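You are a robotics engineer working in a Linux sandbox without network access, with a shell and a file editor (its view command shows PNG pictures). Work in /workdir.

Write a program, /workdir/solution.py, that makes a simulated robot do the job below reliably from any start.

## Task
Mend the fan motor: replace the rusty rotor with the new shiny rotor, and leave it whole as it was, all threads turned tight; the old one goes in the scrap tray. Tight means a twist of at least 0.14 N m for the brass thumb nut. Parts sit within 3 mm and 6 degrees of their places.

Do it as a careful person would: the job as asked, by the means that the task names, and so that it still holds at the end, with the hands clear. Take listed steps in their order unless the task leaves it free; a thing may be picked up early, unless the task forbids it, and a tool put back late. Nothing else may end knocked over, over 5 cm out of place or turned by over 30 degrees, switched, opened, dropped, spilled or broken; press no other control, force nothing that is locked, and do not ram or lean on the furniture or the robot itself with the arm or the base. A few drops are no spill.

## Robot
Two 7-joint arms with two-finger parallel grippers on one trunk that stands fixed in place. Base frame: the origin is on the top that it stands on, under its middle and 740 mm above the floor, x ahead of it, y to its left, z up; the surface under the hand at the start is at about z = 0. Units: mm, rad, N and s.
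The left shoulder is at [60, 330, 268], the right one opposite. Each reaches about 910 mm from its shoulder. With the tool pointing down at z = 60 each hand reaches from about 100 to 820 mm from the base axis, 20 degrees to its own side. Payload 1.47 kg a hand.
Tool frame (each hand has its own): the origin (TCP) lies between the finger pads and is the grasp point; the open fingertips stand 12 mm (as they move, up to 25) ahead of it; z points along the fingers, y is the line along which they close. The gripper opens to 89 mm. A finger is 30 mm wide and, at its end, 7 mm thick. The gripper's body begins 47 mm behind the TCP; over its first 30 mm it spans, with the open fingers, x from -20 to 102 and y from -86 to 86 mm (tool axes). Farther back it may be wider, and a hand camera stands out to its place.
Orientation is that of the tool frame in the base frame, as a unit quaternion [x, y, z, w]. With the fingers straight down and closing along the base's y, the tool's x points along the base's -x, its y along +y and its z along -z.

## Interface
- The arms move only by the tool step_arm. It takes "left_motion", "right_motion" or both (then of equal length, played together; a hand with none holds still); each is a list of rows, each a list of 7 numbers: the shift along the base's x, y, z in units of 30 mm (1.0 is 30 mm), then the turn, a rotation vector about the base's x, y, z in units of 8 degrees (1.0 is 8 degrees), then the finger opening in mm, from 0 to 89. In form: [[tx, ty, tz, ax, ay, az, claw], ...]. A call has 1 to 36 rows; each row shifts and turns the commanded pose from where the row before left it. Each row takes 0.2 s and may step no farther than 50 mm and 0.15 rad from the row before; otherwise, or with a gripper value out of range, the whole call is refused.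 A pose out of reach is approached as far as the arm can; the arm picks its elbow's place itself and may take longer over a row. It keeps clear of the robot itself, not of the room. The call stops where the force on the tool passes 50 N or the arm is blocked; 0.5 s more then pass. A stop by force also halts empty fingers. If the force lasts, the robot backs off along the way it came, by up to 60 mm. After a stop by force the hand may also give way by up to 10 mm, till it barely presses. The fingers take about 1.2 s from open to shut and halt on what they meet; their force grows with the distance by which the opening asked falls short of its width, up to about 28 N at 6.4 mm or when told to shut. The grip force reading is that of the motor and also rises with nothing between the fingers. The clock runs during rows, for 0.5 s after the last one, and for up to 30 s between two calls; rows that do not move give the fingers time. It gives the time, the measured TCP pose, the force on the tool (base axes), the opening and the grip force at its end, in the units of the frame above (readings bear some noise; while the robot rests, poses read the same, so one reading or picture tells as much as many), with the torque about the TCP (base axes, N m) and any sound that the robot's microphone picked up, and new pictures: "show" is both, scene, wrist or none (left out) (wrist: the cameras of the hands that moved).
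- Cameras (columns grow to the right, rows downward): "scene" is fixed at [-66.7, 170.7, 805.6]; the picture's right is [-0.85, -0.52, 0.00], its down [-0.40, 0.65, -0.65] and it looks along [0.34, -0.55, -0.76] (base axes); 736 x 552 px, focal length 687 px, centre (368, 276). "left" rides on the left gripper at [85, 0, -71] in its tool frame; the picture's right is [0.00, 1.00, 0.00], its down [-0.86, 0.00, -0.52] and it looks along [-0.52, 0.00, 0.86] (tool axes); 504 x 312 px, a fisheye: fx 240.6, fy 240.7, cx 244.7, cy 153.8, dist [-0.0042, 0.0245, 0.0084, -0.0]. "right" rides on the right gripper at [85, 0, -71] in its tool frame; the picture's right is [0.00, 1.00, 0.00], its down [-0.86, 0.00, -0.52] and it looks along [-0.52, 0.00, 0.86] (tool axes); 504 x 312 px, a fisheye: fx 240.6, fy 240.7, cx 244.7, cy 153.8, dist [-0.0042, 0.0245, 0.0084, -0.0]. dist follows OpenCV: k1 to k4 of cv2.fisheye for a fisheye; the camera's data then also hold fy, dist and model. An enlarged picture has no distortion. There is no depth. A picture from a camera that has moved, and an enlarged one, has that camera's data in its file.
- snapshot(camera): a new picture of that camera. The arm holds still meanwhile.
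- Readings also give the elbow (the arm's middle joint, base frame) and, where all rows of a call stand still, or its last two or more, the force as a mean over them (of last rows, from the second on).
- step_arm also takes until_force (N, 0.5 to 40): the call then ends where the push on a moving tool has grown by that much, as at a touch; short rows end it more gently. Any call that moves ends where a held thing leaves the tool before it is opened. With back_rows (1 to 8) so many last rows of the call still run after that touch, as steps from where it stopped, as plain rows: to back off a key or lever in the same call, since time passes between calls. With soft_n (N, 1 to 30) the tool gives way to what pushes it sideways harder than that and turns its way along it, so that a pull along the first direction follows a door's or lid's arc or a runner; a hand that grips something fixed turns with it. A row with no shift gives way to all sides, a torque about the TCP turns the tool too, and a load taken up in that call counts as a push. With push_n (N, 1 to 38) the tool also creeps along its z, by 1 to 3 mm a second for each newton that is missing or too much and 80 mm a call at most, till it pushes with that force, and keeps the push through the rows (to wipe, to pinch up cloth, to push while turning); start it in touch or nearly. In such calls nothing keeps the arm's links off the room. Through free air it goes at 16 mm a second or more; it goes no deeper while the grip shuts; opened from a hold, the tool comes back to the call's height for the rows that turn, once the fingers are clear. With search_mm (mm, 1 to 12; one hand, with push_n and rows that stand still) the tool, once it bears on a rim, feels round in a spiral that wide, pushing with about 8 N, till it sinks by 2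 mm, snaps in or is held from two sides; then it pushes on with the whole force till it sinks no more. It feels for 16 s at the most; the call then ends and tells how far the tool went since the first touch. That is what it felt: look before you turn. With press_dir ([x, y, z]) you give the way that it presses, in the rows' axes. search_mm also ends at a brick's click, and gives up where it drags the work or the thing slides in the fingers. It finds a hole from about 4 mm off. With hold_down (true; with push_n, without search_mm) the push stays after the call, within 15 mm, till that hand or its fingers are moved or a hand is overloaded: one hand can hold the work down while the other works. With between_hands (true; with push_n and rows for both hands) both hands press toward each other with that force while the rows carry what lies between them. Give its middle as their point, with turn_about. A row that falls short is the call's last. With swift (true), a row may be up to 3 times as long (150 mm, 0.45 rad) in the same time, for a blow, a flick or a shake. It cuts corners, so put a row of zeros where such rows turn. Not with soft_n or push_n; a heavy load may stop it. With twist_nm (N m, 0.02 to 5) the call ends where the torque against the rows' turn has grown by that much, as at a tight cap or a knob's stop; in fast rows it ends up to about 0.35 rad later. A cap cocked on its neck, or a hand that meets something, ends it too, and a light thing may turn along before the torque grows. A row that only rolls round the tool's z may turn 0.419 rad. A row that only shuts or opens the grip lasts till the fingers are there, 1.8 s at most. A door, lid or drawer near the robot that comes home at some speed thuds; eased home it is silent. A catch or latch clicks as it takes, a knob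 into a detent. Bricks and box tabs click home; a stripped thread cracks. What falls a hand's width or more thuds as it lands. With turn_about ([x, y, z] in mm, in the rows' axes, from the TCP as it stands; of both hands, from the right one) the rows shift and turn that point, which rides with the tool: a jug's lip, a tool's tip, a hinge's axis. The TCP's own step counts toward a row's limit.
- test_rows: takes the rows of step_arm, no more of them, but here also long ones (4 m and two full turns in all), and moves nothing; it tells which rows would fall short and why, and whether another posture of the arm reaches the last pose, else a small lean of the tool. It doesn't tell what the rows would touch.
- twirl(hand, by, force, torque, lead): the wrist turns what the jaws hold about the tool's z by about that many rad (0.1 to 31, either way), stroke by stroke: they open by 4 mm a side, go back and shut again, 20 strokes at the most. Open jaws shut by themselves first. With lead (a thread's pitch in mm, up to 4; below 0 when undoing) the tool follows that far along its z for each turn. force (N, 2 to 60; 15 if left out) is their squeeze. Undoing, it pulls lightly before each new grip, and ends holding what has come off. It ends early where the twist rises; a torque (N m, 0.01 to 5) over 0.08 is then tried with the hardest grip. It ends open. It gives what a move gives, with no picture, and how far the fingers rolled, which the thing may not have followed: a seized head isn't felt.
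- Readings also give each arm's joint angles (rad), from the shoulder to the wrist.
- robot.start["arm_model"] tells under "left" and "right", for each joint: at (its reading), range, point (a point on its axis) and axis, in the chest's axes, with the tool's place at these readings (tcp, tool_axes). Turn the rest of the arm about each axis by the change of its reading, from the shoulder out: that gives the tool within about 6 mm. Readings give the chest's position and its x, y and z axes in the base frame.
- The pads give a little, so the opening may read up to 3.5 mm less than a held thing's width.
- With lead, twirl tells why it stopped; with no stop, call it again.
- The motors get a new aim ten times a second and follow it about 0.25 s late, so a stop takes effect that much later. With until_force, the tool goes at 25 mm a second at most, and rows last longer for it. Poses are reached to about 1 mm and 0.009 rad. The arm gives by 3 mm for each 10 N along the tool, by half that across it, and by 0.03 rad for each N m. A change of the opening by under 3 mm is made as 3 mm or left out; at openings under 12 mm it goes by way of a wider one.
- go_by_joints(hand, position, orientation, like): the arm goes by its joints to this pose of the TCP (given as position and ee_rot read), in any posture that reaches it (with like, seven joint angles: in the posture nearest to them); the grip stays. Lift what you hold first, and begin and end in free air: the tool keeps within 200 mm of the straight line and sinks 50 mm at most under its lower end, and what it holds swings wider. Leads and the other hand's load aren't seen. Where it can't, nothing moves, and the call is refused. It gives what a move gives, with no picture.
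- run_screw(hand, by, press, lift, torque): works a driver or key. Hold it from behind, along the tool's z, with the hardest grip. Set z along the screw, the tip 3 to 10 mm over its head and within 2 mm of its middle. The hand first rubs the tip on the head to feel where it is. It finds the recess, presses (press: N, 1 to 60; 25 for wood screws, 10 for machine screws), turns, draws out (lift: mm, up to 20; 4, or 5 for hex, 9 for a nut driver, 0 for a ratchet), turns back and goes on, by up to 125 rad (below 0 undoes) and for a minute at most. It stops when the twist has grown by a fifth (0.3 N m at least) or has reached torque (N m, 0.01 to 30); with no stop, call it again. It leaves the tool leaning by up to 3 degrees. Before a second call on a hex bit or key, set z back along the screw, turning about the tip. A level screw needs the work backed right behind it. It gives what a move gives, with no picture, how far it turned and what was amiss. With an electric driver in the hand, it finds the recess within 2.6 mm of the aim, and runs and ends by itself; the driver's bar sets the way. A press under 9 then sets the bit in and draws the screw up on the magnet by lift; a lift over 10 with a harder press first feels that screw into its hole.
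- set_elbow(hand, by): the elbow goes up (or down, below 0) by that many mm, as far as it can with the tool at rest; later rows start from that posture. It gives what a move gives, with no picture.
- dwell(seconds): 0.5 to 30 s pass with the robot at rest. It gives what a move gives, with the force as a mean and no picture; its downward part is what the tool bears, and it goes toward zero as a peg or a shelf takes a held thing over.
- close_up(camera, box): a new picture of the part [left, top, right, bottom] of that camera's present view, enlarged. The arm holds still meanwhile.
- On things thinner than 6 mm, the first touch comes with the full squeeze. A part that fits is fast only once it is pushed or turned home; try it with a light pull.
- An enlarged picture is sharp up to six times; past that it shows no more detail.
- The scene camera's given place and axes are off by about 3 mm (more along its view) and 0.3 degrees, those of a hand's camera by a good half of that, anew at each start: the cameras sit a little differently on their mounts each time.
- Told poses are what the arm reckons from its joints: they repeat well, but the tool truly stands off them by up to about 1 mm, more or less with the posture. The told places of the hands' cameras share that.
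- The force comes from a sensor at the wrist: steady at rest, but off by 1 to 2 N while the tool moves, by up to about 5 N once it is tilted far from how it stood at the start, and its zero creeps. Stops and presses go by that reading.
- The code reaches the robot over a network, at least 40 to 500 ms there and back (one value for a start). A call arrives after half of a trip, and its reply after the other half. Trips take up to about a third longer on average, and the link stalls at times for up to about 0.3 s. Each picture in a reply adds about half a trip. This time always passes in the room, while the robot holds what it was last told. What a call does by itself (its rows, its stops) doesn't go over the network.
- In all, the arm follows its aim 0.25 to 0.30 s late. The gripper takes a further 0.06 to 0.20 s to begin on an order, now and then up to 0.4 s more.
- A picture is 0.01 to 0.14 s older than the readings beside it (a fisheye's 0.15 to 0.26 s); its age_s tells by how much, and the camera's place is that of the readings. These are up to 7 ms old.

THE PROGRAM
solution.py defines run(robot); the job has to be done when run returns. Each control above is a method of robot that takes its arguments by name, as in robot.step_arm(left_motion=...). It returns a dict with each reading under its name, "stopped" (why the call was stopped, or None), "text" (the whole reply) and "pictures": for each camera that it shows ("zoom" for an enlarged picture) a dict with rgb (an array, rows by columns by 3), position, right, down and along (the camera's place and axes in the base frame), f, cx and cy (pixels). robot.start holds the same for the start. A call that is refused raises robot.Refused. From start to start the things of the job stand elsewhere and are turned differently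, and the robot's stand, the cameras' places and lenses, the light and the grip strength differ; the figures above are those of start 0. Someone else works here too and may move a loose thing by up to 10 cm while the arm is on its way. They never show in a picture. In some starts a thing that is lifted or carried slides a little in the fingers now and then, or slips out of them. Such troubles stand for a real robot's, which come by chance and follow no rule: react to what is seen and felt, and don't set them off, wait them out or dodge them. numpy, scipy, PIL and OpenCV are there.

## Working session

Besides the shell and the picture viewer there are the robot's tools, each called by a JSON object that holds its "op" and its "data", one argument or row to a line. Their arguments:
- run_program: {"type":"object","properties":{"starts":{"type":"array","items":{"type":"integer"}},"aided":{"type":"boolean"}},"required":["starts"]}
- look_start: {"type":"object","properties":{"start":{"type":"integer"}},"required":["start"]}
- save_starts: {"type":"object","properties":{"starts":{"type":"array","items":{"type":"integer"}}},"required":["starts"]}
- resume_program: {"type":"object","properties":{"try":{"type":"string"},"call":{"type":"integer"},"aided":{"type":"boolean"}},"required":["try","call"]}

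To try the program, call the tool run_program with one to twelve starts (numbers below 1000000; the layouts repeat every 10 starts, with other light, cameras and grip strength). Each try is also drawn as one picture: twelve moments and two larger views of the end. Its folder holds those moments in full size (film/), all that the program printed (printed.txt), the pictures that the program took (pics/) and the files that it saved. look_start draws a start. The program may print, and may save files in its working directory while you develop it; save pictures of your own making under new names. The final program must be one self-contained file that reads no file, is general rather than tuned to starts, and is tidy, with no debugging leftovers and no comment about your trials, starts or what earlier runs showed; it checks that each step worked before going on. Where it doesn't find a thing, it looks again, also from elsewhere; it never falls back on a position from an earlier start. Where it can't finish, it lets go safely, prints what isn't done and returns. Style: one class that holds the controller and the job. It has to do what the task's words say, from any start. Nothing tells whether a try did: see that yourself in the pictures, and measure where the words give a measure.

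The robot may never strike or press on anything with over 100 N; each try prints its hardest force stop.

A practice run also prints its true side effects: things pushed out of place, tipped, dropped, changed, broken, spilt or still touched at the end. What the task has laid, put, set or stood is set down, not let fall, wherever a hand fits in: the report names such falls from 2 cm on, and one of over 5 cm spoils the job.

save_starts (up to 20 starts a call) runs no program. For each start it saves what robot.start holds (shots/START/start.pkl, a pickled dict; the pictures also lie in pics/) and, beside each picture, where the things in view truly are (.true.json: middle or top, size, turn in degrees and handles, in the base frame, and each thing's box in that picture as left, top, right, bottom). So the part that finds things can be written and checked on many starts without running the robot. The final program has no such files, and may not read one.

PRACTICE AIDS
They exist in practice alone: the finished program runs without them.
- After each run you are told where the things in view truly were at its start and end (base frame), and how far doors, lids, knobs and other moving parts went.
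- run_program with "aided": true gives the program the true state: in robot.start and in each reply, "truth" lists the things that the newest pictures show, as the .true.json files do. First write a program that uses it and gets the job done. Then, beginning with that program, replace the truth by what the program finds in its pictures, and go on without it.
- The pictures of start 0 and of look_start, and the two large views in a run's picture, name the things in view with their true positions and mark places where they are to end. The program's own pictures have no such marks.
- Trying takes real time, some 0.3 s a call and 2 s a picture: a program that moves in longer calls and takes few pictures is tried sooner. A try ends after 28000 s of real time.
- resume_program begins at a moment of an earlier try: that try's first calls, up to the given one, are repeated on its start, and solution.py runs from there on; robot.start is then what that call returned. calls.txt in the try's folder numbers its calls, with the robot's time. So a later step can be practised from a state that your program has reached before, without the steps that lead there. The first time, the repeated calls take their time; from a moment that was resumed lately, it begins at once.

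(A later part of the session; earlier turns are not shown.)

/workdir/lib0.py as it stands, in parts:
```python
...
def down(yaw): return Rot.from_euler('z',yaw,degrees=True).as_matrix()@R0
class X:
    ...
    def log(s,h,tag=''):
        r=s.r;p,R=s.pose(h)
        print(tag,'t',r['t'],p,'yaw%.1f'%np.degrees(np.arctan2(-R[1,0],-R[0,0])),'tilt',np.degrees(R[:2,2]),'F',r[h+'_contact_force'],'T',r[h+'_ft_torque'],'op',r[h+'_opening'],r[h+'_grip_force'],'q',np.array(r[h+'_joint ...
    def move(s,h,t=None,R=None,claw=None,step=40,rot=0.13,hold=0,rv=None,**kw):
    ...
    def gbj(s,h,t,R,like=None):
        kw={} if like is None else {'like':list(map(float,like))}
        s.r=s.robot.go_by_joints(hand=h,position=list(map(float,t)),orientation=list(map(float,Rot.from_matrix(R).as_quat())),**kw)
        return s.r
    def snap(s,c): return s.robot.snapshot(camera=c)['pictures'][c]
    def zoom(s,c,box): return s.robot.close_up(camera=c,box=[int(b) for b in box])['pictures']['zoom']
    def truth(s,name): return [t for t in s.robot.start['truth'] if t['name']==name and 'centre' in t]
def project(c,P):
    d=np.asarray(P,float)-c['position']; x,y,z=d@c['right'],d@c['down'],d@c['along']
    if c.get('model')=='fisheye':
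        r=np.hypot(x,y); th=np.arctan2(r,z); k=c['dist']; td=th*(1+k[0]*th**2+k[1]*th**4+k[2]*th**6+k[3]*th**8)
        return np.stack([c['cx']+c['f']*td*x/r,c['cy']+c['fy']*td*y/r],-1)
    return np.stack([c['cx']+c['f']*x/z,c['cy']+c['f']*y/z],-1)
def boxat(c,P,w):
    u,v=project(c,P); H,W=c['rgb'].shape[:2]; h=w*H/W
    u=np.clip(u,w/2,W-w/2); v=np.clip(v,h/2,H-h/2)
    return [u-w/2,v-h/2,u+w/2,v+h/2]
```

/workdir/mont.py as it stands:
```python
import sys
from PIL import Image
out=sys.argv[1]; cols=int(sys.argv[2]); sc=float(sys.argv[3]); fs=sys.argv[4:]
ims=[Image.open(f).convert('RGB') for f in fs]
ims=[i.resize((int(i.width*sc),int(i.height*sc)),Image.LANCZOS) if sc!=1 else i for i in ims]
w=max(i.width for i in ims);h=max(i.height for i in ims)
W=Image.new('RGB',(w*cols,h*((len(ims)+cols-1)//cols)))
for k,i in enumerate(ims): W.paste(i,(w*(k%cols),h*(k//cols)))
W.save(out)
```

View /workdir/runs/004_start9/film.png

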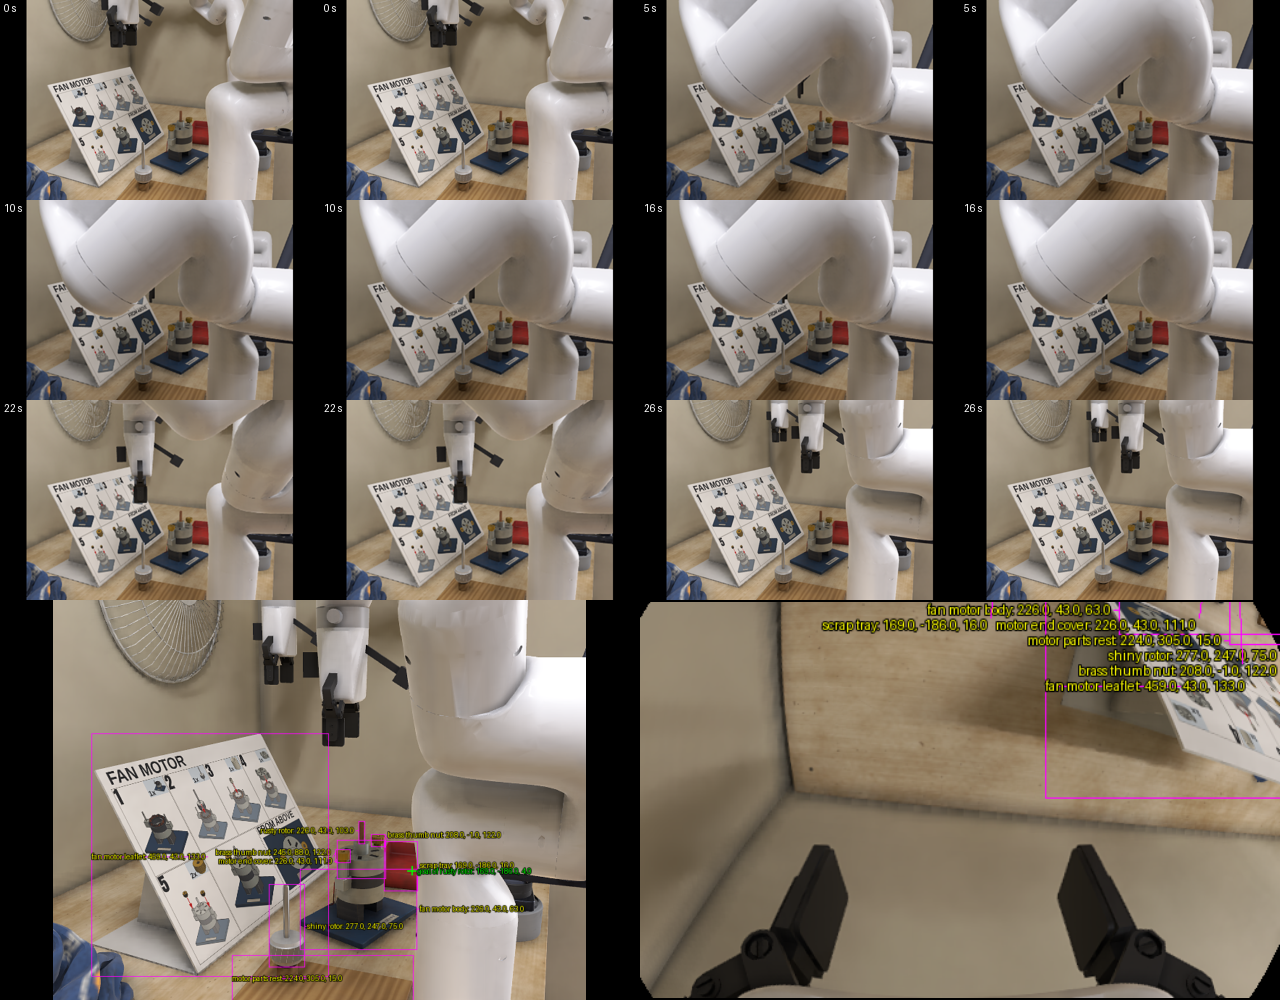

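View /workdir/tmp/a.png

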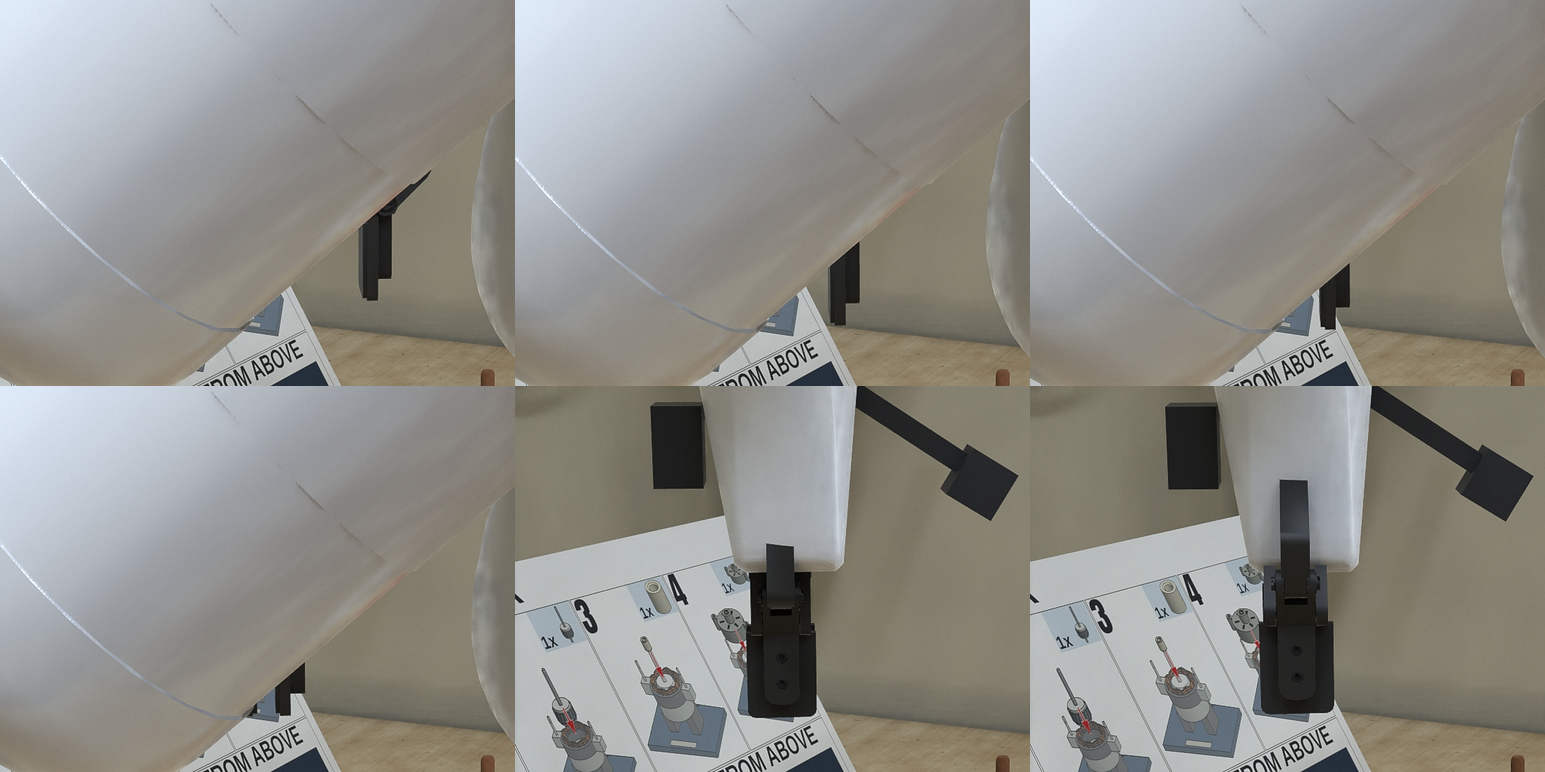

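View /workdir/tmp/b.png

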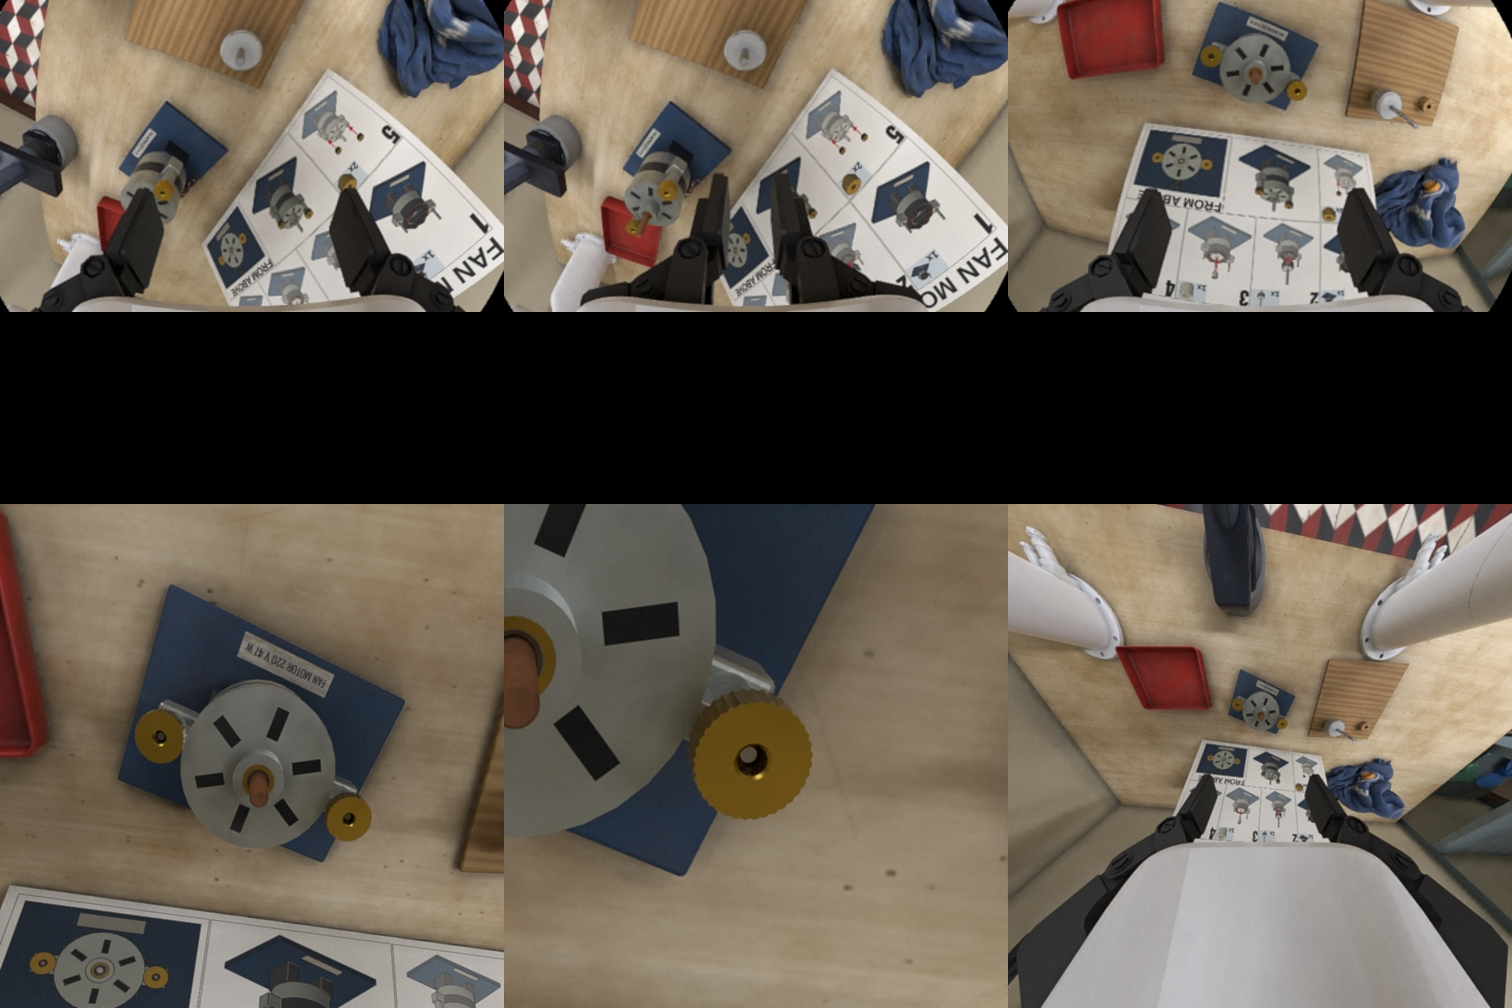

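```bash
cd /workdir; cat > ortho.py <<'EOF'
import pickle, numpy as np, cv2, sys
from PIL import Image
from lib0 import project
def ortho(c,x0,x1,y0,y1,z,res):
    xs=np.arange(x1,x0,-res); ys=np.arange(y1,y0,-res)
    P=np.stack(np.broadcast_arrays(xs[:,None],ys[None,:],z),-1).astype(float)
    uv=project(c,P).astype(np.float32)
    im=cv2.remap(c['rgb'],uv[...,0]-.5,uv[...,1]-.5,cv2.INTER_LINEAR)
    return im
if __name__=='__main__':
    ims=[]
    for s in range(10):
        d=pickle.load(open(f'shots/{s}/start.pkl','rb'))
        im=ortho(d['pictures']['right'],-100,800,-1100,-200,0,3).copy()
        for y in range(-1100,-200,100):
            u=int((-200-y)/3); cv2.line(im,(u,0),(u,10),(255,0,0)); cv2.putText(im,str(-y//100),(u-8,22),0,.35,(255,255,0))
        for x in range(0,800,100):
            v=int((800-x)/3); cv2.line(im,(0,v),(10,v),(255,0,0)); cv2.putText(im,str(x//100),(12,v+4),0,.35,(255,255,0))
        cv2.putText(im,str(s),(270,290),0,.7,(0,255,0),2)
        ims.append(im)
        print(s,d['right_position'],d['right_joint angles'],d['right_elbow'],'|',d['left_position'],d['left_joint angles'])
    Image.fromarray(np.vstack([np.hstack(ims[:5]),np.hstack(ims[5:])])).save('tmp/a.png')
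    for s in range(10,20):
        d=pickle.load(open(f'shots/{s}/start.pkl','rb'))
        print(s,d['right_position'],d['right_joint angles'],d['right_elbow'],'|',d['left_position'],d['left_joint angles'])
EOF
python3 ortho.py
```

```text
0 [186.3, -710.2, 310.6] [-1.223, -0.267, -0.023, 2.08, -0.007, 1.326, 1.897] [50.0, -304.9, 565.0] | [384.7, -72.1, 367.6] [0.799, 0.152, 0.103, 1.457, -0.016, 1.534, -2.241]
1 [356.2, -483.7, 379.7] [-1.049, -0.525, 0.403, 2.047, 0.197, 1.585, 2.449] [24.9, -228.9, 546.1] | [462.1, -27.7, 351.4] [0.576, 0.223, 0.18, 1.414, -0.04, 1.508, -2.389]
2 [408.7, -493.4, 289.4] [-1.072, -0.377, 0.541, 2.18, 0.199, 1.293, 2.524] [52.0, -259.0, 557.1] | [384.6, -74.1, 376.1] [0.742, 0.164, 0.173, 1.419, -0.028, 1.56, -2.227]
3 [549.6, -330.0, 356.8] [1.84, -0.464, -1.499, 1.599, -0.463, 1.578, -2.796] [144.1, -439.1, 532.0] | [318.7, -35.2, 394.7] [0.691, -0.082, 0.248, 1.651, 0.019, 1.571, -2.203]
4 [389.6, -40.1, 325.8] [0.642, -0.138, 0.073, 1.911, 0.01, 1.368, -2.428] [66.9, -320.0, 565.2] | [362.8, 287.5, 341.4] [1.054, -0.77, -0.593, 2.222, -0.401, 1.595, -2.548]
5 [358.3, -408.8, 318.8] [-0.946, -0.688, 0.489, 2.295, 0.304, 1.477, 2.555] [-8.1, -194.0, 523.9] | [389.7, -38.9, 331.2] [0.808, 0.054, 0.033, 1.681, -0.002, 1.407, -2.297]
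6 [406.0, -495.4, 301.4] [-1.07, -0.382, 0.525, 2.154, 0.195, 1.328, 2.517] [50.8, -258.1, 557.0] | [462.3, -25.4, 330.6] [0.595, 0.208, 0.15, 1.494, -0.031, 1.442, -2.396]
7 [68.6, -730.2, 331.4] [-1.489, -0.267, -0.052, 2.021, -0.014, 1.386, 1.604] [55.0, -303.9, 563.9] | [389.0, -44.8, 288.8] [0.794, 0.068, 0.058, 1.785, -0.003, 1.288, -2.288]
8 [186.1, -710.0, 346.4] [-1.229, -0.264, -0.019, 1.974, -0.005, 1.431, 1.895] [51.0, -306.1, 565.1] | [462.5, -4.7, 327.0] [0.517, 0.161, 0.197, 1.564, -0.031, 1.422, -2.426]
9 [549.8, -330.6, 357.2] [1.873, -0.593, -1.422, 1.585, -0.588, 1.641, -2.707] [156.0, -464.9, 514.9] | [364.3, 143.1, 375.6] [0.916, -0.414, -0.279, 2.002, -0.11, 1.539, -2.48]
10 [186.1, -710.5, 377.6] [-1.194, -0.25, -0.047, 1.873, -0.01, 1.518, 1.902] [50.1, -310.9, 565.0] | [462.3, -6.4, 285.9] [0.501, 0.162, 0.215, 1.681, -0.038, 1.306, -2.423]
11 [345.9, -522.4, 353.6] [-0.969, -0.471, 0.284, 2.108, 0.127, 1.489, 2.416] [21.9, -248.9, 551.9] | [386.7, -63.4, 338.1] [0.719, 0.115, 0.171, 1.588, -0.021, 1.438, -2.248]
12 [343.5, -508.9, 313.0] [-1.0, -0.525, 0.339, 2.255, 0.169, 1.391, 2.407] [17.8, -233.0, 546.0] | [389.7, -41.8, 320.0] [0.738, 0.061, 0.112, 1.707, -0.007, 1.375, -2.29]
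13 [433.7, -329.9, 287.2] [1.452, -0.935, -0.993, 2.162, -0.74, 1.606, -2.461] [78.1, -551.9, 465.2] | [387.0, -59.2, 287.2] [0.78, 0.101, 0.098, 1.751, -0.01, 1.29, -2.262]
14 [382.9, -82.1, 308.0] [0.717, -0.246, -0.056, 2.068, -0.014, 1.318, -2.473] [47.0, -346.0, 565.1] | [379.6, 264.0, 292.2] [0.682, -0.569, -0.377, 2.337, -0.206, 1.346, -2.738]
15 [423.2, -498.3, 351.7] [-1.121, -0.321, 0.569, 1.955, 0.171, 1.463, 2.548] [64.1, -272.0, 559.9] | [462.6, -0.4, 331.3] [0.494, 0.15, 0.215, 1.567, -0.031, 1.428, -2.431]
16 [359.1, -526.0, 340.0] [-0.997, -0.44, 0.326, 2.119, 0.138, 1.44, 2.428] [31.1, -254.1, 553.9] | [462.0, -24.6, 299.1] [0.578, 0.201, 0.164, 1.593, -0.033, 1.351, -2.396]
17 [68.9, -730.2, 325.9] [-1.489, -0.267, -0.052, 2.035, -0.012, 1.374, 1.602] [55.0, -304.0, 564.0] | [390.4, -31.5, 302.6] [0.726, 0.035, 0.106, 1.785, -0.003, 1.321, -2.307]
18 [186.2, -710.2, 394.8] [-1.196, -0.239, -0.045, 1.812, -0.01, 1.567, 1.901] [51.0, -314.1, 565.1] | [391.7, -13.9, 368.9] [0.641, 0.01, 0.164, 1.627, -0.002, 1.506, -2.335]
19 [433.4, -329.5, 333.0] [0.934, -0.513, -0.719, 2.082, -0.33, 1.466, -2.824] [23.1, -438.9, 543.0] | [404.7, 224.9, 333.3] [1.3, -0.602, -0.738, 2.114, -0.394, 1.504, -2.456]
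```

View /workdir/tmp/a.png

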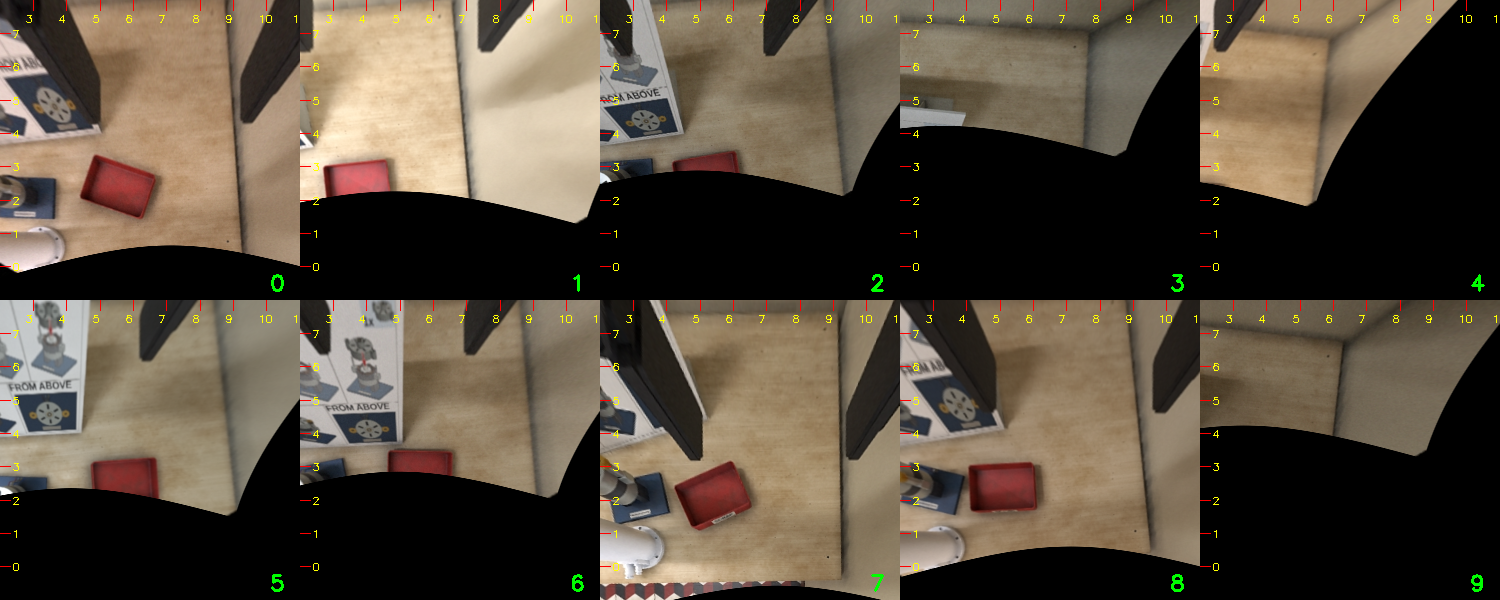

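```bash
cd /workdir
cat >> lib0.py <<'EOF'
from scipy.optimize import least_squares
def fk(m,q,chest):
    R=np.eye(3);t=np.zeros(3)
    for a,p,q0,qi in zip(m['axis'],m['point'],m['at'],q):
        a=np.array(a);p=np.array(p)
        Ri=Rot.from_rotvec(a/np.linalg.norm(a)*(qi-q0)).as_matrix()
        t=t+R@(p-Ri@p);R=R@Ri
    return R@m['tcp']+t+chest, R@np.array(m['tool_axes']).T
def planar(start,h,P,R):
    m=start['arm_model'][h];ch=np.array(start['chest position']);b=np.array(m['point'][0])
    sg=m['axis'][0][2]
    az=np.arctan2(P[1]-b[1],P[0]-b[0]); yaw=np.arctan2(-R[1,0],-R[0,0])
    q7=(az+np.pi-yaw+np.pi)%(2*np.pi)-np.pi
    q0=np.array([sg*az,-.3,0,2.2,0,1.3,sg*q7])
    def res(q):
        p,Rq=fk(m,q,ch)
        return np.r_[(p-P)/100,Rot.from_matrix(Rq@R.T).as_rotvec(),.01*q[2]]
    lo,hi=np.array(m['range']).T
    r=least_squares(res,np.clip(q0,lo+.03,hi-.03),bounds=(lo+.02,hi-.02))
    return r.x,np.abs(r.fun[:6]).max()
def outward(h,P): 
    return np.degrees(np.arctan2(P[1]-(330 if h=='left' else -330),P[0]-60))+180
def goto(x,h,P,R):
    q,e=planar(x.robot.start,h,np.array(P,float),R); print('like',q,e)
    x.gbj(h,P,R,q); x.log(h,'gbj')
def settle(x,h,P,R,n=2):
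    for i in range(n): x.move(h,P,R,hold=1)
EOF
cat lib0.py > solution.py; cat >> solution.py <<'EOF'
def run(robot):
    x=X(robot); h='right'
    nuts=x.truth('brass thumb nut'); M=np.array(x.truth('motor end cover')[0]['centre'])
    P=[350,480,380]; goto(x,'left',P,down(outward('left',P)))
    x.snap('left')
    P=[300,-230,330]; goto(x,h,P,down(180)); print(x.r['text'])
    x.snap(h)
    P=np.array([270,-220,50.]); x.move(h,P,down(180)); x.log(h)
    for op in (89,76,60,44,30,22,14,8,0):
        x.move(h,claw=op,hold=3)
        x.move(h,[270,-220,30],down(180),hold=1)
        x.move(h,[270,-220,5],step=1.5,until_force=3); x.log(h,'touch%d'%op)
        x.move(h,[270,-220,40],down(180),hold=1)
    x.move(h,[270,-220,220]); 
    N=np.array(nuts[0]['centre']); print(N)
    R=down(outward(h,N))
    x.move(h,[N[0],N[1],220],R,claw=34); x.log(h)
    settle(x,h,[N[0],N[1],165],R); x.log(h)
    c=x.snap(h); x.zoom(h,boxat(c,N,160))
    settle(x,h,[N[0],N[1],143],R); x.log(h)
    c=x.snap(h); x.zoom(h,boxat(c,N,160))
    x.move(h,claw=0,hold=2); x.log(h)
    x.zoom(h,boxat(c,N,160))
    x.r=robot.twirl(hand=h,by=-6.28,lead=-1.0,force=28,torque=0.5); print(x.r['text']); print(x.r.get('truth')); x.log(h)
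    x.zoom(h,boxat(c,N,160))
EOF
```

```text
(no output)
```

{"op": "run_program", "data": {
  "starts": [1],
  "aided": true
}}

```text
start 1: the program ran to its end; ended at 111 s after 55 calls; force stops 0; side effects: none; picture: runs/005_start1/film.png
truly, at the start (base frame, mm): fan motor body middle [189.0, -61.0, 63.0], turned -91.0 degrees; shiny rotor middle [203.0, 101.0, 75.0], turned -85.0 degrees; motor end cover middle [189.0, -61.0, 111.0], turned -91.0 degrees; brass thumb nut middle [191.0, -13.0, 122.0], turned -91.0 degrees; brass thumb nut middle [188.0, -109.0, 122.0], turned -91.0 degrees; rusty rotor middle [189.0, -61.0, 103.0], turned -91.0 degrees; scrap tray top [250.0, -376.0, 4.0], turned -84.0 degrees; fan motor leaflet middle [422.0, -18.0, 133.0], turned -80.0 degrees; scrap tray middle [250.0, -376.0, 16.0], turned -84.0 degrees
truly, at the end (base frame, mm): fan motor body middle [189.0, -61.0, 63.0], turned -91.0 degrees; shiny rotor middle [203.0, 101.0, 75.0], turned -85.0 degrees; motor end cover middle [189.0, -61.0, 111.0], turned -91.0 degrees; brass thumb nut middle [191.0, -13.0, 123.0], turned -94.0 degrees; brass thumb nut middle [188.0, -109.0, 122.0], turned -91.0 degrees; rusty rotor middle [189.0, -61.0, 103.0], turned -91.0 degrees; scrap tray top [250.0, -376.0, 4.0], turned -84.0 degrees; motor parts rest middle [143.0, 151.0, 15.0], turned -85.0 degrees; fan motor leaflet middle [422.0, -18.0, 133.0], turned -80.0 degrees; blue work t-shirt middle [436.0, 358.0, 43.0], its own corners (two of the hem, then the upper outer ends) [[560.0, 302.0, 2.0], [442.0, 360.0, 1.0], [454.0, 491.0, 1.0], [456.0, 247.0, 1.0]], the middle of its top edge [316.0, 379.0, 4.0], 14% lying open; scrap tray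 middle [250.0, -376.0, 16.0], turned -84.0 degrees
[0.0, 0.04, 0.0]
left_opening: 88.8
left_grip_force: 0.1
left_joint angles: [-0.459, -0.494, -0.014, 2.07, -0.005, 1.564, 0.009]
left_elbow: [-22.9, 290.1, 551.0]
right_position: [190.5, -13.0, 143.2]
right_ee_rot: [0.831, 0.556, -0.002, 0.003]
right_contact_force: [0.0, 0.2, 0.3]
right_mean force: [-0.03, 0.2, 0.13]
right_ft_torque: [-0.03, 0.0, 0.0]
right_opening: 32.6
right_grip_force: 0.0
right_joint angles: [0.777, -0.328, 0.403, 2.608, 0.166, 0.85, -0.131]
right_elbow: [10.9, -349.2, 560.8]
chest position: [0.0, -0.1, 268.0]
chest axes: [[1.0, 0.0, 0.0], [0.0, 1.0, 0.0], [0.0, 0.0, 1.0]]
fingers rolled: -6.283
strokes: 4
[{'name': 'fan motor body', 'centre': [189.0, -61.0, 63.0], 'size': [160.0, 120.0, 125.0], 'yaw': -91.0, 'tilt': 0, 'foot_top_z': [0.0, 125.0]}, {'name': 'shiny rotor', 'centre': [203.0, 101.0, 75.0], 'size': [44.0, 44.0, 125.0], 'yaw': -85.0, 'tilt': 0, 'foot_top_z': [12.0, 137.0]}, {'name': 'motor end cover', 'centre': [189.0, -61.0, 111.0], 'size': [111.0, 76.0, 42.0], 'yaw': -91.0, 'tilt': 0, 'foot_top_z': [90.0, 132.0]}, {'name': 'brass thumb nut', 'centre': [191.0, -13.0, 123.0], 'size': [22.0, 22.0, 15.0], 'yaw': -94.0, 'tilt': 0, 'foot_top_z': [116.0, 131.0]}, {'name': 'brass thumb nut', 'centre': [188.0, -109.0, 122.0], 'size': [22.0, 22.0, 15.0], 'yaw': -91.0, 'tilt': 0, 'foot_top_z': [115.0, 130.0]}, {'name': 'rusty rotor', 'centre': [189.0, -61.0, 103.0], 'size': [44.0, 44.0, 125.0], 'yaw': -91.0, 'tilt': 0, 'foot_top_z': [40.0, 165.0]}, {'name': 'scrap tray', 'top': [250.0, -376.0, 4.0], 'size': [174.0, 124.0], 'yaw': -84.0}, {'name': 'motor parts rest', 'centre': [143.0, 151.0, 15.0], 'size': [200.0, 200.0, 30.0], 'yaw': -85.0, 'tilt': 0, 'foot_top_z': [0.0, 30.0]}, {'name': 'fan motor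 leaflet', 'centre': [422.0, -18.0, 133.0], 'size': [420.0, 193.0, 265.0], 'yaw': -80.0, 'tilt': 0, 'foot_top_z': [0.0, 265.0]}, {'name': 'blue work t-shirt', 'centre': [436.0, 358.0, 43.0], 'corners': [[317.0, 438.0, 2.0], [436.0, 224.0, 33.0], [568.0, 315.0, 6.0], [428.0, 500.0, 3.0]], 'top_z': 158.0, 'own_corners': [[560.0, 302.0, 2.0], [442.0, 360.0, 1.0], [454.0, 491.0, 1.0], [456.0, 247.0, 1.0]], 'lies_open': 0.14, 'neck': [316.0, 379.0, 4.0]}, {'name': 'scrap tray', 'centre': [250.0, -376.0, 16.0], 'size': [180.0, 130.0, 32.0], 'yaw': -84.0, 'tilt': 0, 'foot_top_z': [0.0, 32.0]}]
 t 111.1 [190.5 -13.  143.2] yaw-112.4 tilt [ 0.   -0.41] F [0.0, 0.2, 0.3] T [-0.03, 0.0, 0.0] op 32.6 0.0 q [ 0.78 -0.33  0.4   2.61  0.17  0.85 -0.13]
```

```bash
cd /workdir; R=$(ls -d runs/* | tail -1); cat $R/printed.txt | cut -c1-330 | grep -v '^left_\|^chest'; python3 mont.py tmp/a.png 3 1 $(ls $R/pics/*.png | tail -n +4 | grep -v right) $(ls $R/pics/*right.png | sed -n 2p)
```

```text
like [-0.48 -0.49  0.    2.07  0.    1.57 -0.  ] 1.3260284958960257e-09
gbj t 3.5 [349.9 480.1 380. ] yaw-152.5 tilt [ 0.14 -0.08] F [0.1, 0.1, -0.1] T [-0.01, 0.01, -0.01] op 88.8 0.0 q [-0.46 -0.49 -0.01  2.07 -0.    1.56  0.01] 
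like [ 0.4  -0.75 -0.    2.38  0.    1.52  0.4 ] 4.283720045350492e-12
gbj t 6.8 [ 300.2 -229.8  330.1] yaw-179.8 tilt [ 0.12 -0.23] F [-0.1, -0.2, 0.0] T [0.04, -0.02, 0.01] op 88.8 0.1 q [ 0.41 -0.75 -0.01  2.38 -0.01  1.52  0.4 ] 
t: 6.8
right_position: [300.2, -229.8, 330.1]
right_ee_rot: [1.0, 0.002, 0.001, 0.002]
right_contact_force: [-0.1, -0.2, 0.0]
right_ft_torque: [0.04, -0.02, 0.01]
right_opening: 88.8
right_grip_force: 0.1
right_joint angles: [0.41, -0.752, -0.007, 2.377, -0.01, 1.517, 0.403]
right_elbow: [-88.2, -395.1, 518.1]
 t 9.6 [ 268.9 -220.5   50. ] yaw179.9 tilt [-0.11  0.11] F [0.1, 0.1, 0.3] T [-0.01, 0.01, -0.01] op 88.8 0.0 q [ 0.43 -0.44  0.07  3.06  0.06  0.52  0.44] 
touch89 t 15.8 [ 270.3 -220.2   12.3] yaw179.9 tilt [0.   0.11] F [0.1, -0.2, 1.0] T [-0.01, 0.01, 0.01] op 88.8 0.1 q [ 0.43 -0.21  0.07  3.06  0.06  0.29  0.44] stopped in row 15 (right hand): the force on the tool changed by as much as was asked; the commanded pose now lies on the row's line, as far along as the tool got
touch76 t 22.7 [ 270.4 -220.3   17. ] yaw179.9 tilt [-0.11 -0.11] F [-0.3, -0.2, 1.3] T [0.01, 0.01, 0.01] op 75.8 0.2 q [ 0.42 -0.24  0.08  3.06  0.06  0.32  0.45] stopped in row 11 (right hand): the force on the tool changed by as much as was asked; the commanded pose now lies on the row's line, as far along as the tool got
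touch60 t 28.9 [ 270.1 -220.3   21.3] yaw179.9 tilt [-0.23 -0.11] F [0.1, -0.1, 0.4] T [0.01, 0.01, 0.01] op 59.9 0.1 q [ 0.42 -0.27  0.08  3.06  0.06  0.35  0.44] stopped in row 8 (right hand): the force on the tool changed by as much as was asked; the commanded pose now lies on the row's line, as far along as the tool got
touch44 t 34.9 [ 269.9 -219.7   24.1] yaw179.9 tilt [ 0.46 -0.23] F [0.1, 0.3, 0.4] T [-0.03, 0.0, 0.01] op 44.0 0.7 q [ 0.42 -0.29  0.09  3.07  0.06  0.35  0.45] stopped in row 6 (right hand): the force on the tool changed by as much as was asked; the commanded pose now lies on the row's line, as far along as the tool got
touch30 t 40.6 [ 270.3 -220.    25.3] yaw179.9 tilt [-0.   -0.23] F [0.6, 0.1, 0.9] T [0.02, 0.03, -0.01] op 30.0 0.1 q [ 0.42 -0.29  0.09  3.06  0.06  0.37  0.45] stopped in row 6 (right hand): the force on the tool changed by as much as was asked; the commanded pose now lies on the row's line, as far along as the tool got
touch22 t 46.1 [ 269.9 -219.6   25.4] yaw179.9 tilt [0.   0.46] F [0.3, 0.1, 0.4] T [-0.02, 0.01, 0.02] op 21.8 0.1 q [ 0.43 -0.3   0.07  3.07  0.08  0.36  0.43] stopped in row 5 (right hand): the force on the tool changed by as much as was asked; the commanded pose now lies on the row's line, as far along as the tool got
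touch14 t 51.5 [ 270.  -219.5   25.4] yaw-179.7 tilt [-0.23  0.11] F [0.3, 0.1, 0.5] T [-0.01, 0.01, 0.0] op 14.1 0.0 q [ 0.42 -0.29  0.08  3.06  0.08  0.37  0.43] stopped in row 5 (right hand): the force on the tool changed by as much as was asked; the commanded pose now lies on the row's line, as far along as the tool got
touch8 t 57.1 [ 269.8 -220.    25.3] yaw179.9 tilt [0.23 0.23] F [0.3, -0.1, 0.4] T [0.01, 0.04, 0.0] op 8.1 0.0 q [ 0.42 -0.3   0.09  3.07  0.08  0.36  0.43] stopped in row 6 (right hand): the force on the tool changed by as much as was asked; the commanded pose now lies on the row's line, as far along as the tool got
touch0 t 62.6 [ 269.4 -219.9   24.4] yaw179.9 tilt [-0.11 -0.11] F [0.0, -0.3, 0.8] T [0.05, -0.02, 0.02] op 0.0 23.0 q [ 0.41 -0.29  0.09  3.06  0.07  0.37  0.44] stopped in row 6 (right hand): the force on the tool changed by as much as was asked; the commanded pose now lies on the row's line, as far along as the tool got
[191. -13. 122.]
 t 68.1 [191.  -12.8 220.4] yaw-112.4 tilt [-0.22 -0.29] F [0.3, 0.0, 0.2] T [0.02, 0.03, 0.0] op 34.0 0.1 q [ 0.86 -0.44  0.29  2.47  0.13  1.1  -0.12] 
 t 70.5 [190.6 -12.6 165. ] yaw-112.4 tilt [0.1  0.06] F [0.1, 0.0, 0.1] T [0.02, 0.01, 0.0] op 34.0 0.1 q [ 0.86 -0.37  0.31  2.58  0.14  0.91 -0.11] 
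 t 72.9 [190.5 -12.8 142.9] yaw-112.6 tilt [0. 0.] F [0.0, 0.0, -0.1] T [0.02, 0.0, 0.01] op 34.0 0.1 q [ 0.85 -0.32  0.33  2.62  0.14  0.84 -0.1 ] 
 t 75.1 [190.6 -12.9 142.8] yaw-112.6 tilt [-0.1  -0.06] F [0.0, -0.3, 0.5] T [-0.03, -0.03, -0.09] op 21.5 27.6 q [ 0.85 -0.32  0.33  2.62  0.14  0.84 -0.1 ] 
t: 111.1
right_position: [190.5, -13.0, 143.2]
right_ee_rot: [0.831, 0.556, -0.002, 0.003]
right_contact_force: [0.0, 0.2, 0.3]
right_mean force: [-0.03, 0.2, 0.13]
right_ft_torque: [-0.03, 0.0, 0.0]
right_opening: 32.6
right_grip_force: 0.0
right_joint angles: [0.777, -0.328, 0.403, 2.608, 0.166, 0.85, -0.131]
right_elbow: [10.9, -349.2, 560.8]
fingers rolled: -6.283
strokes: 4
[{'name': 'fan motor body', 'centre': [189.0, -61.0, 63.0], 'size': [160.0, 120.0, 125.0], 'yaw': -91.0, 'tilt': 0, 'foot_top_z': [0.0, 125.0]}, {'name': 'shiny rotor', 'centre': [203.0, 101.0, 75.0], 'size': [44.0, 44.0, 125.0], 'yaw': -85.0, 'tilt': 0, 'foot_top_z': [12.0, 137.0]}, {'name': 'motor end cover', 'centre': [189.0,
 t 111.1 [190.5 -13.  143.2] yaw-112.4 tilt [ 0.   -0.41] F [0.0, 0.2, 0.3] T [-0.03, 0.0, 0.0] op 32.6 0.0 q [ 0.78 -0.33  0.4   2.61  0.17  0.85 -0.13] 
```

View /workdir/tmp/a.png

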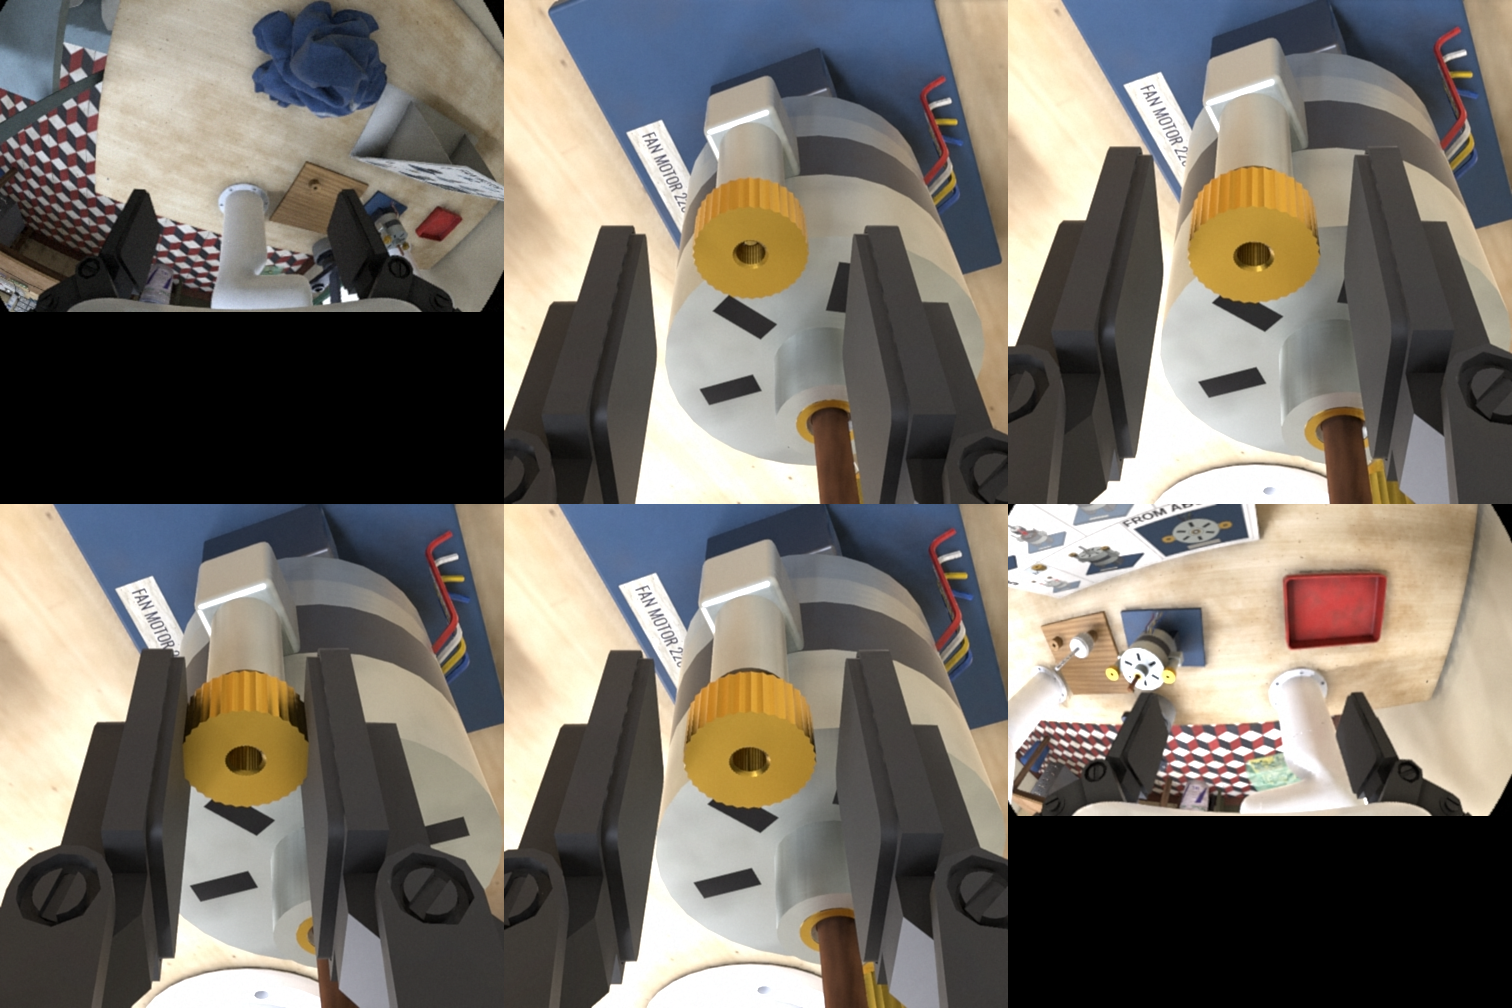

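```bash
cd /workdir
cat lib0.py > solution.py; cat >> solution.py <<'EOF'
def brief(r): return [l for l in r['text'].split('\n') if not l.startswith(('left_','right_','chest','t:'))]
def tr(r,name): return [(t['centre'],t['yaw'],t['tilt'],t['foot_top_z']) for t in r.get('truth',[]) if name in t['name'] and 'centre' in t]
def run(robot):
    import time
    x=X(robot); h='right'
    N=np.array([191,-13,122.])
    for i in range(4):
        x.r=robot.twirl(hand=h,by=-31,lead=-1.0,force=20); print(brief(x.r)); x.log(h)
        c=x.snap(h); r=robot.close_up(camera=h,box=[int(b) for b in boxat(c,N,160)]); print(tr(r,'nut'))
        if x.r['right_opening']<25: break
EOF
```

```text
(no output)
```

{"op": "resume_program", "data": {
  "try": "005_start1",
  "call": 54,
  "aided": true
}}

```text
start 1: the program ran to its end; ended at 268 s after 9 calls; force stops 0; side effects: fm nut is still touched; picture: runs/006_start1/film.png
truly, at the start (base frame, mm): fan motor body middle [189.0, -61.0, 63.0], turned -91.0 degrees; shiny rotor middle [203.0, 101.0, 75.0], turned -85.0 degrees; motor end cover middle [189.0, -61.0, 111.0], turned -91.0 degrees; brass thumb nut middle [191.0, -13.0, 122.0], turned -91.0 degrees; brass thumb nut middle [188.0, -109.0, 122.0], turned -91.0 degrees; rusty rotor middle [189.0, -61.0, 103.0], turned -91.0 degrees; scrap tray top [250.0, -376.0, 4.0], turned -84.0 degrees; fan motor leaflet middle [422.0, -18.0, 133.0], turned -80.0 degrees; scrap tray middle [250.0, -376.0, 16.0], turned -84.0 degrees
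truly, at the end (base frame, mm): fan motor body middle [189.0, -61.0, 63.0], turned -91.0 degrees; shiny rotor middle [203.0, 101.0, 75.0], turned -85.0 degrees; motor end cover middle [189.0, -61.0, 111.0], turned -91.0 degrees; brass thumb nut middle [190.0, -13.0, 133.0], turned 62.0 degrees; brass thumb nut middle [188.0, -109.0, 122.0], turned -91.0 degrees; rusty rotor middle [189.0, -61.0, 103.0], turned -91.0 degrees; scrap tray top [250.0, -376.0, 4.0], turned -84.0 degrees; motor parts rest middle [143.0, 151.0, 15.0], turned -85.0 degrees; fan motor leaflet middle [422.0, -18.0, 133.0], turned -80.0 degrees; blue work t-shirt middle [436.0, 358.0, 43.0], its own corners (two of the hem, then the upper outer ends) [[560.0, 302.0, 2.0], [442.0, 360.0, 1.0], [454.0, 491.0, 1.0], [456.0, 247.0, 1.0]], the middle of its top edge [316.0, 379.0, 4.0], 14% lying open; scrap tray middle [250.0, -376.0, 16.0], turned -84.0 degrees
['fingers rolled: -15.359', 'strokes: 6']
 t 176.0 [190.8 -12.7 145. ] yaw47.2 tilt [ 0.71 -0.19] F [0.1, 0.1, 0.2] T [0.0, 0.02, 0.0] op 32.6 0.1 q [ 1.11 -0.31  0.07  2.61  0.01  0.84 -2.79] 
[([191.0, -13.0, 125.0], 64.0, 0, [118.0, 133.0]), ([188.0, -109.0, 122.0], -91.0, 0, [115.0, 130.0])]
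['fingers rolled: -15.708', 'strokes: 6']
 t 249.7 [190.6 -12.6 147.5] yaw47.4 tilt [0.29 0.75] F [0.0, 0.1, 0.3] T [0.0, 0.02, 0.01] op 32.6 0.0 q [ 1.13 -0.33  0.05  2.62  0.02  0.83 -2.81] 
[([191.0, -13.0, 127.0], -118.0, 0, [120.0, 135.0]), ([188.0, -109.0, 122.0], -91.0, 0, [115.0, 130.0])]
['fingers rolled: -3.142', 'strokes: 2', 'stopped: it has come off its thread and is still held']
 t 267.1 [190.8 -13.1 153.2] yaw47.5 tilt [0.23 0.6 ] F [0.0, 0.2, -0.1] T [-0.01, 0.01, 0.02] op 21.1 28.1 q [ 1.13 -0.34  0.05  2.61  0.02  0.85 -2.81] it has come off its thread and is still held
[([190.0, -13.0, 133.0], 62.0, 2, [125.0, 140.0]), ([188.0, -109.0, 122.0], -91.0, 0, [115.0, 130.0])]
```

```bash
cd /workdir; R=$(ls -d runs/* | tail -1); ls $R/pics
```

```text
072_right.json
072_right.png
073_zoom.json
073_zoom.png
076_right.json
076_right.png
077_zoom.json
077_zoom.png
080_right.json
080_right.png
081_zoom.json
081_zoom.png
```

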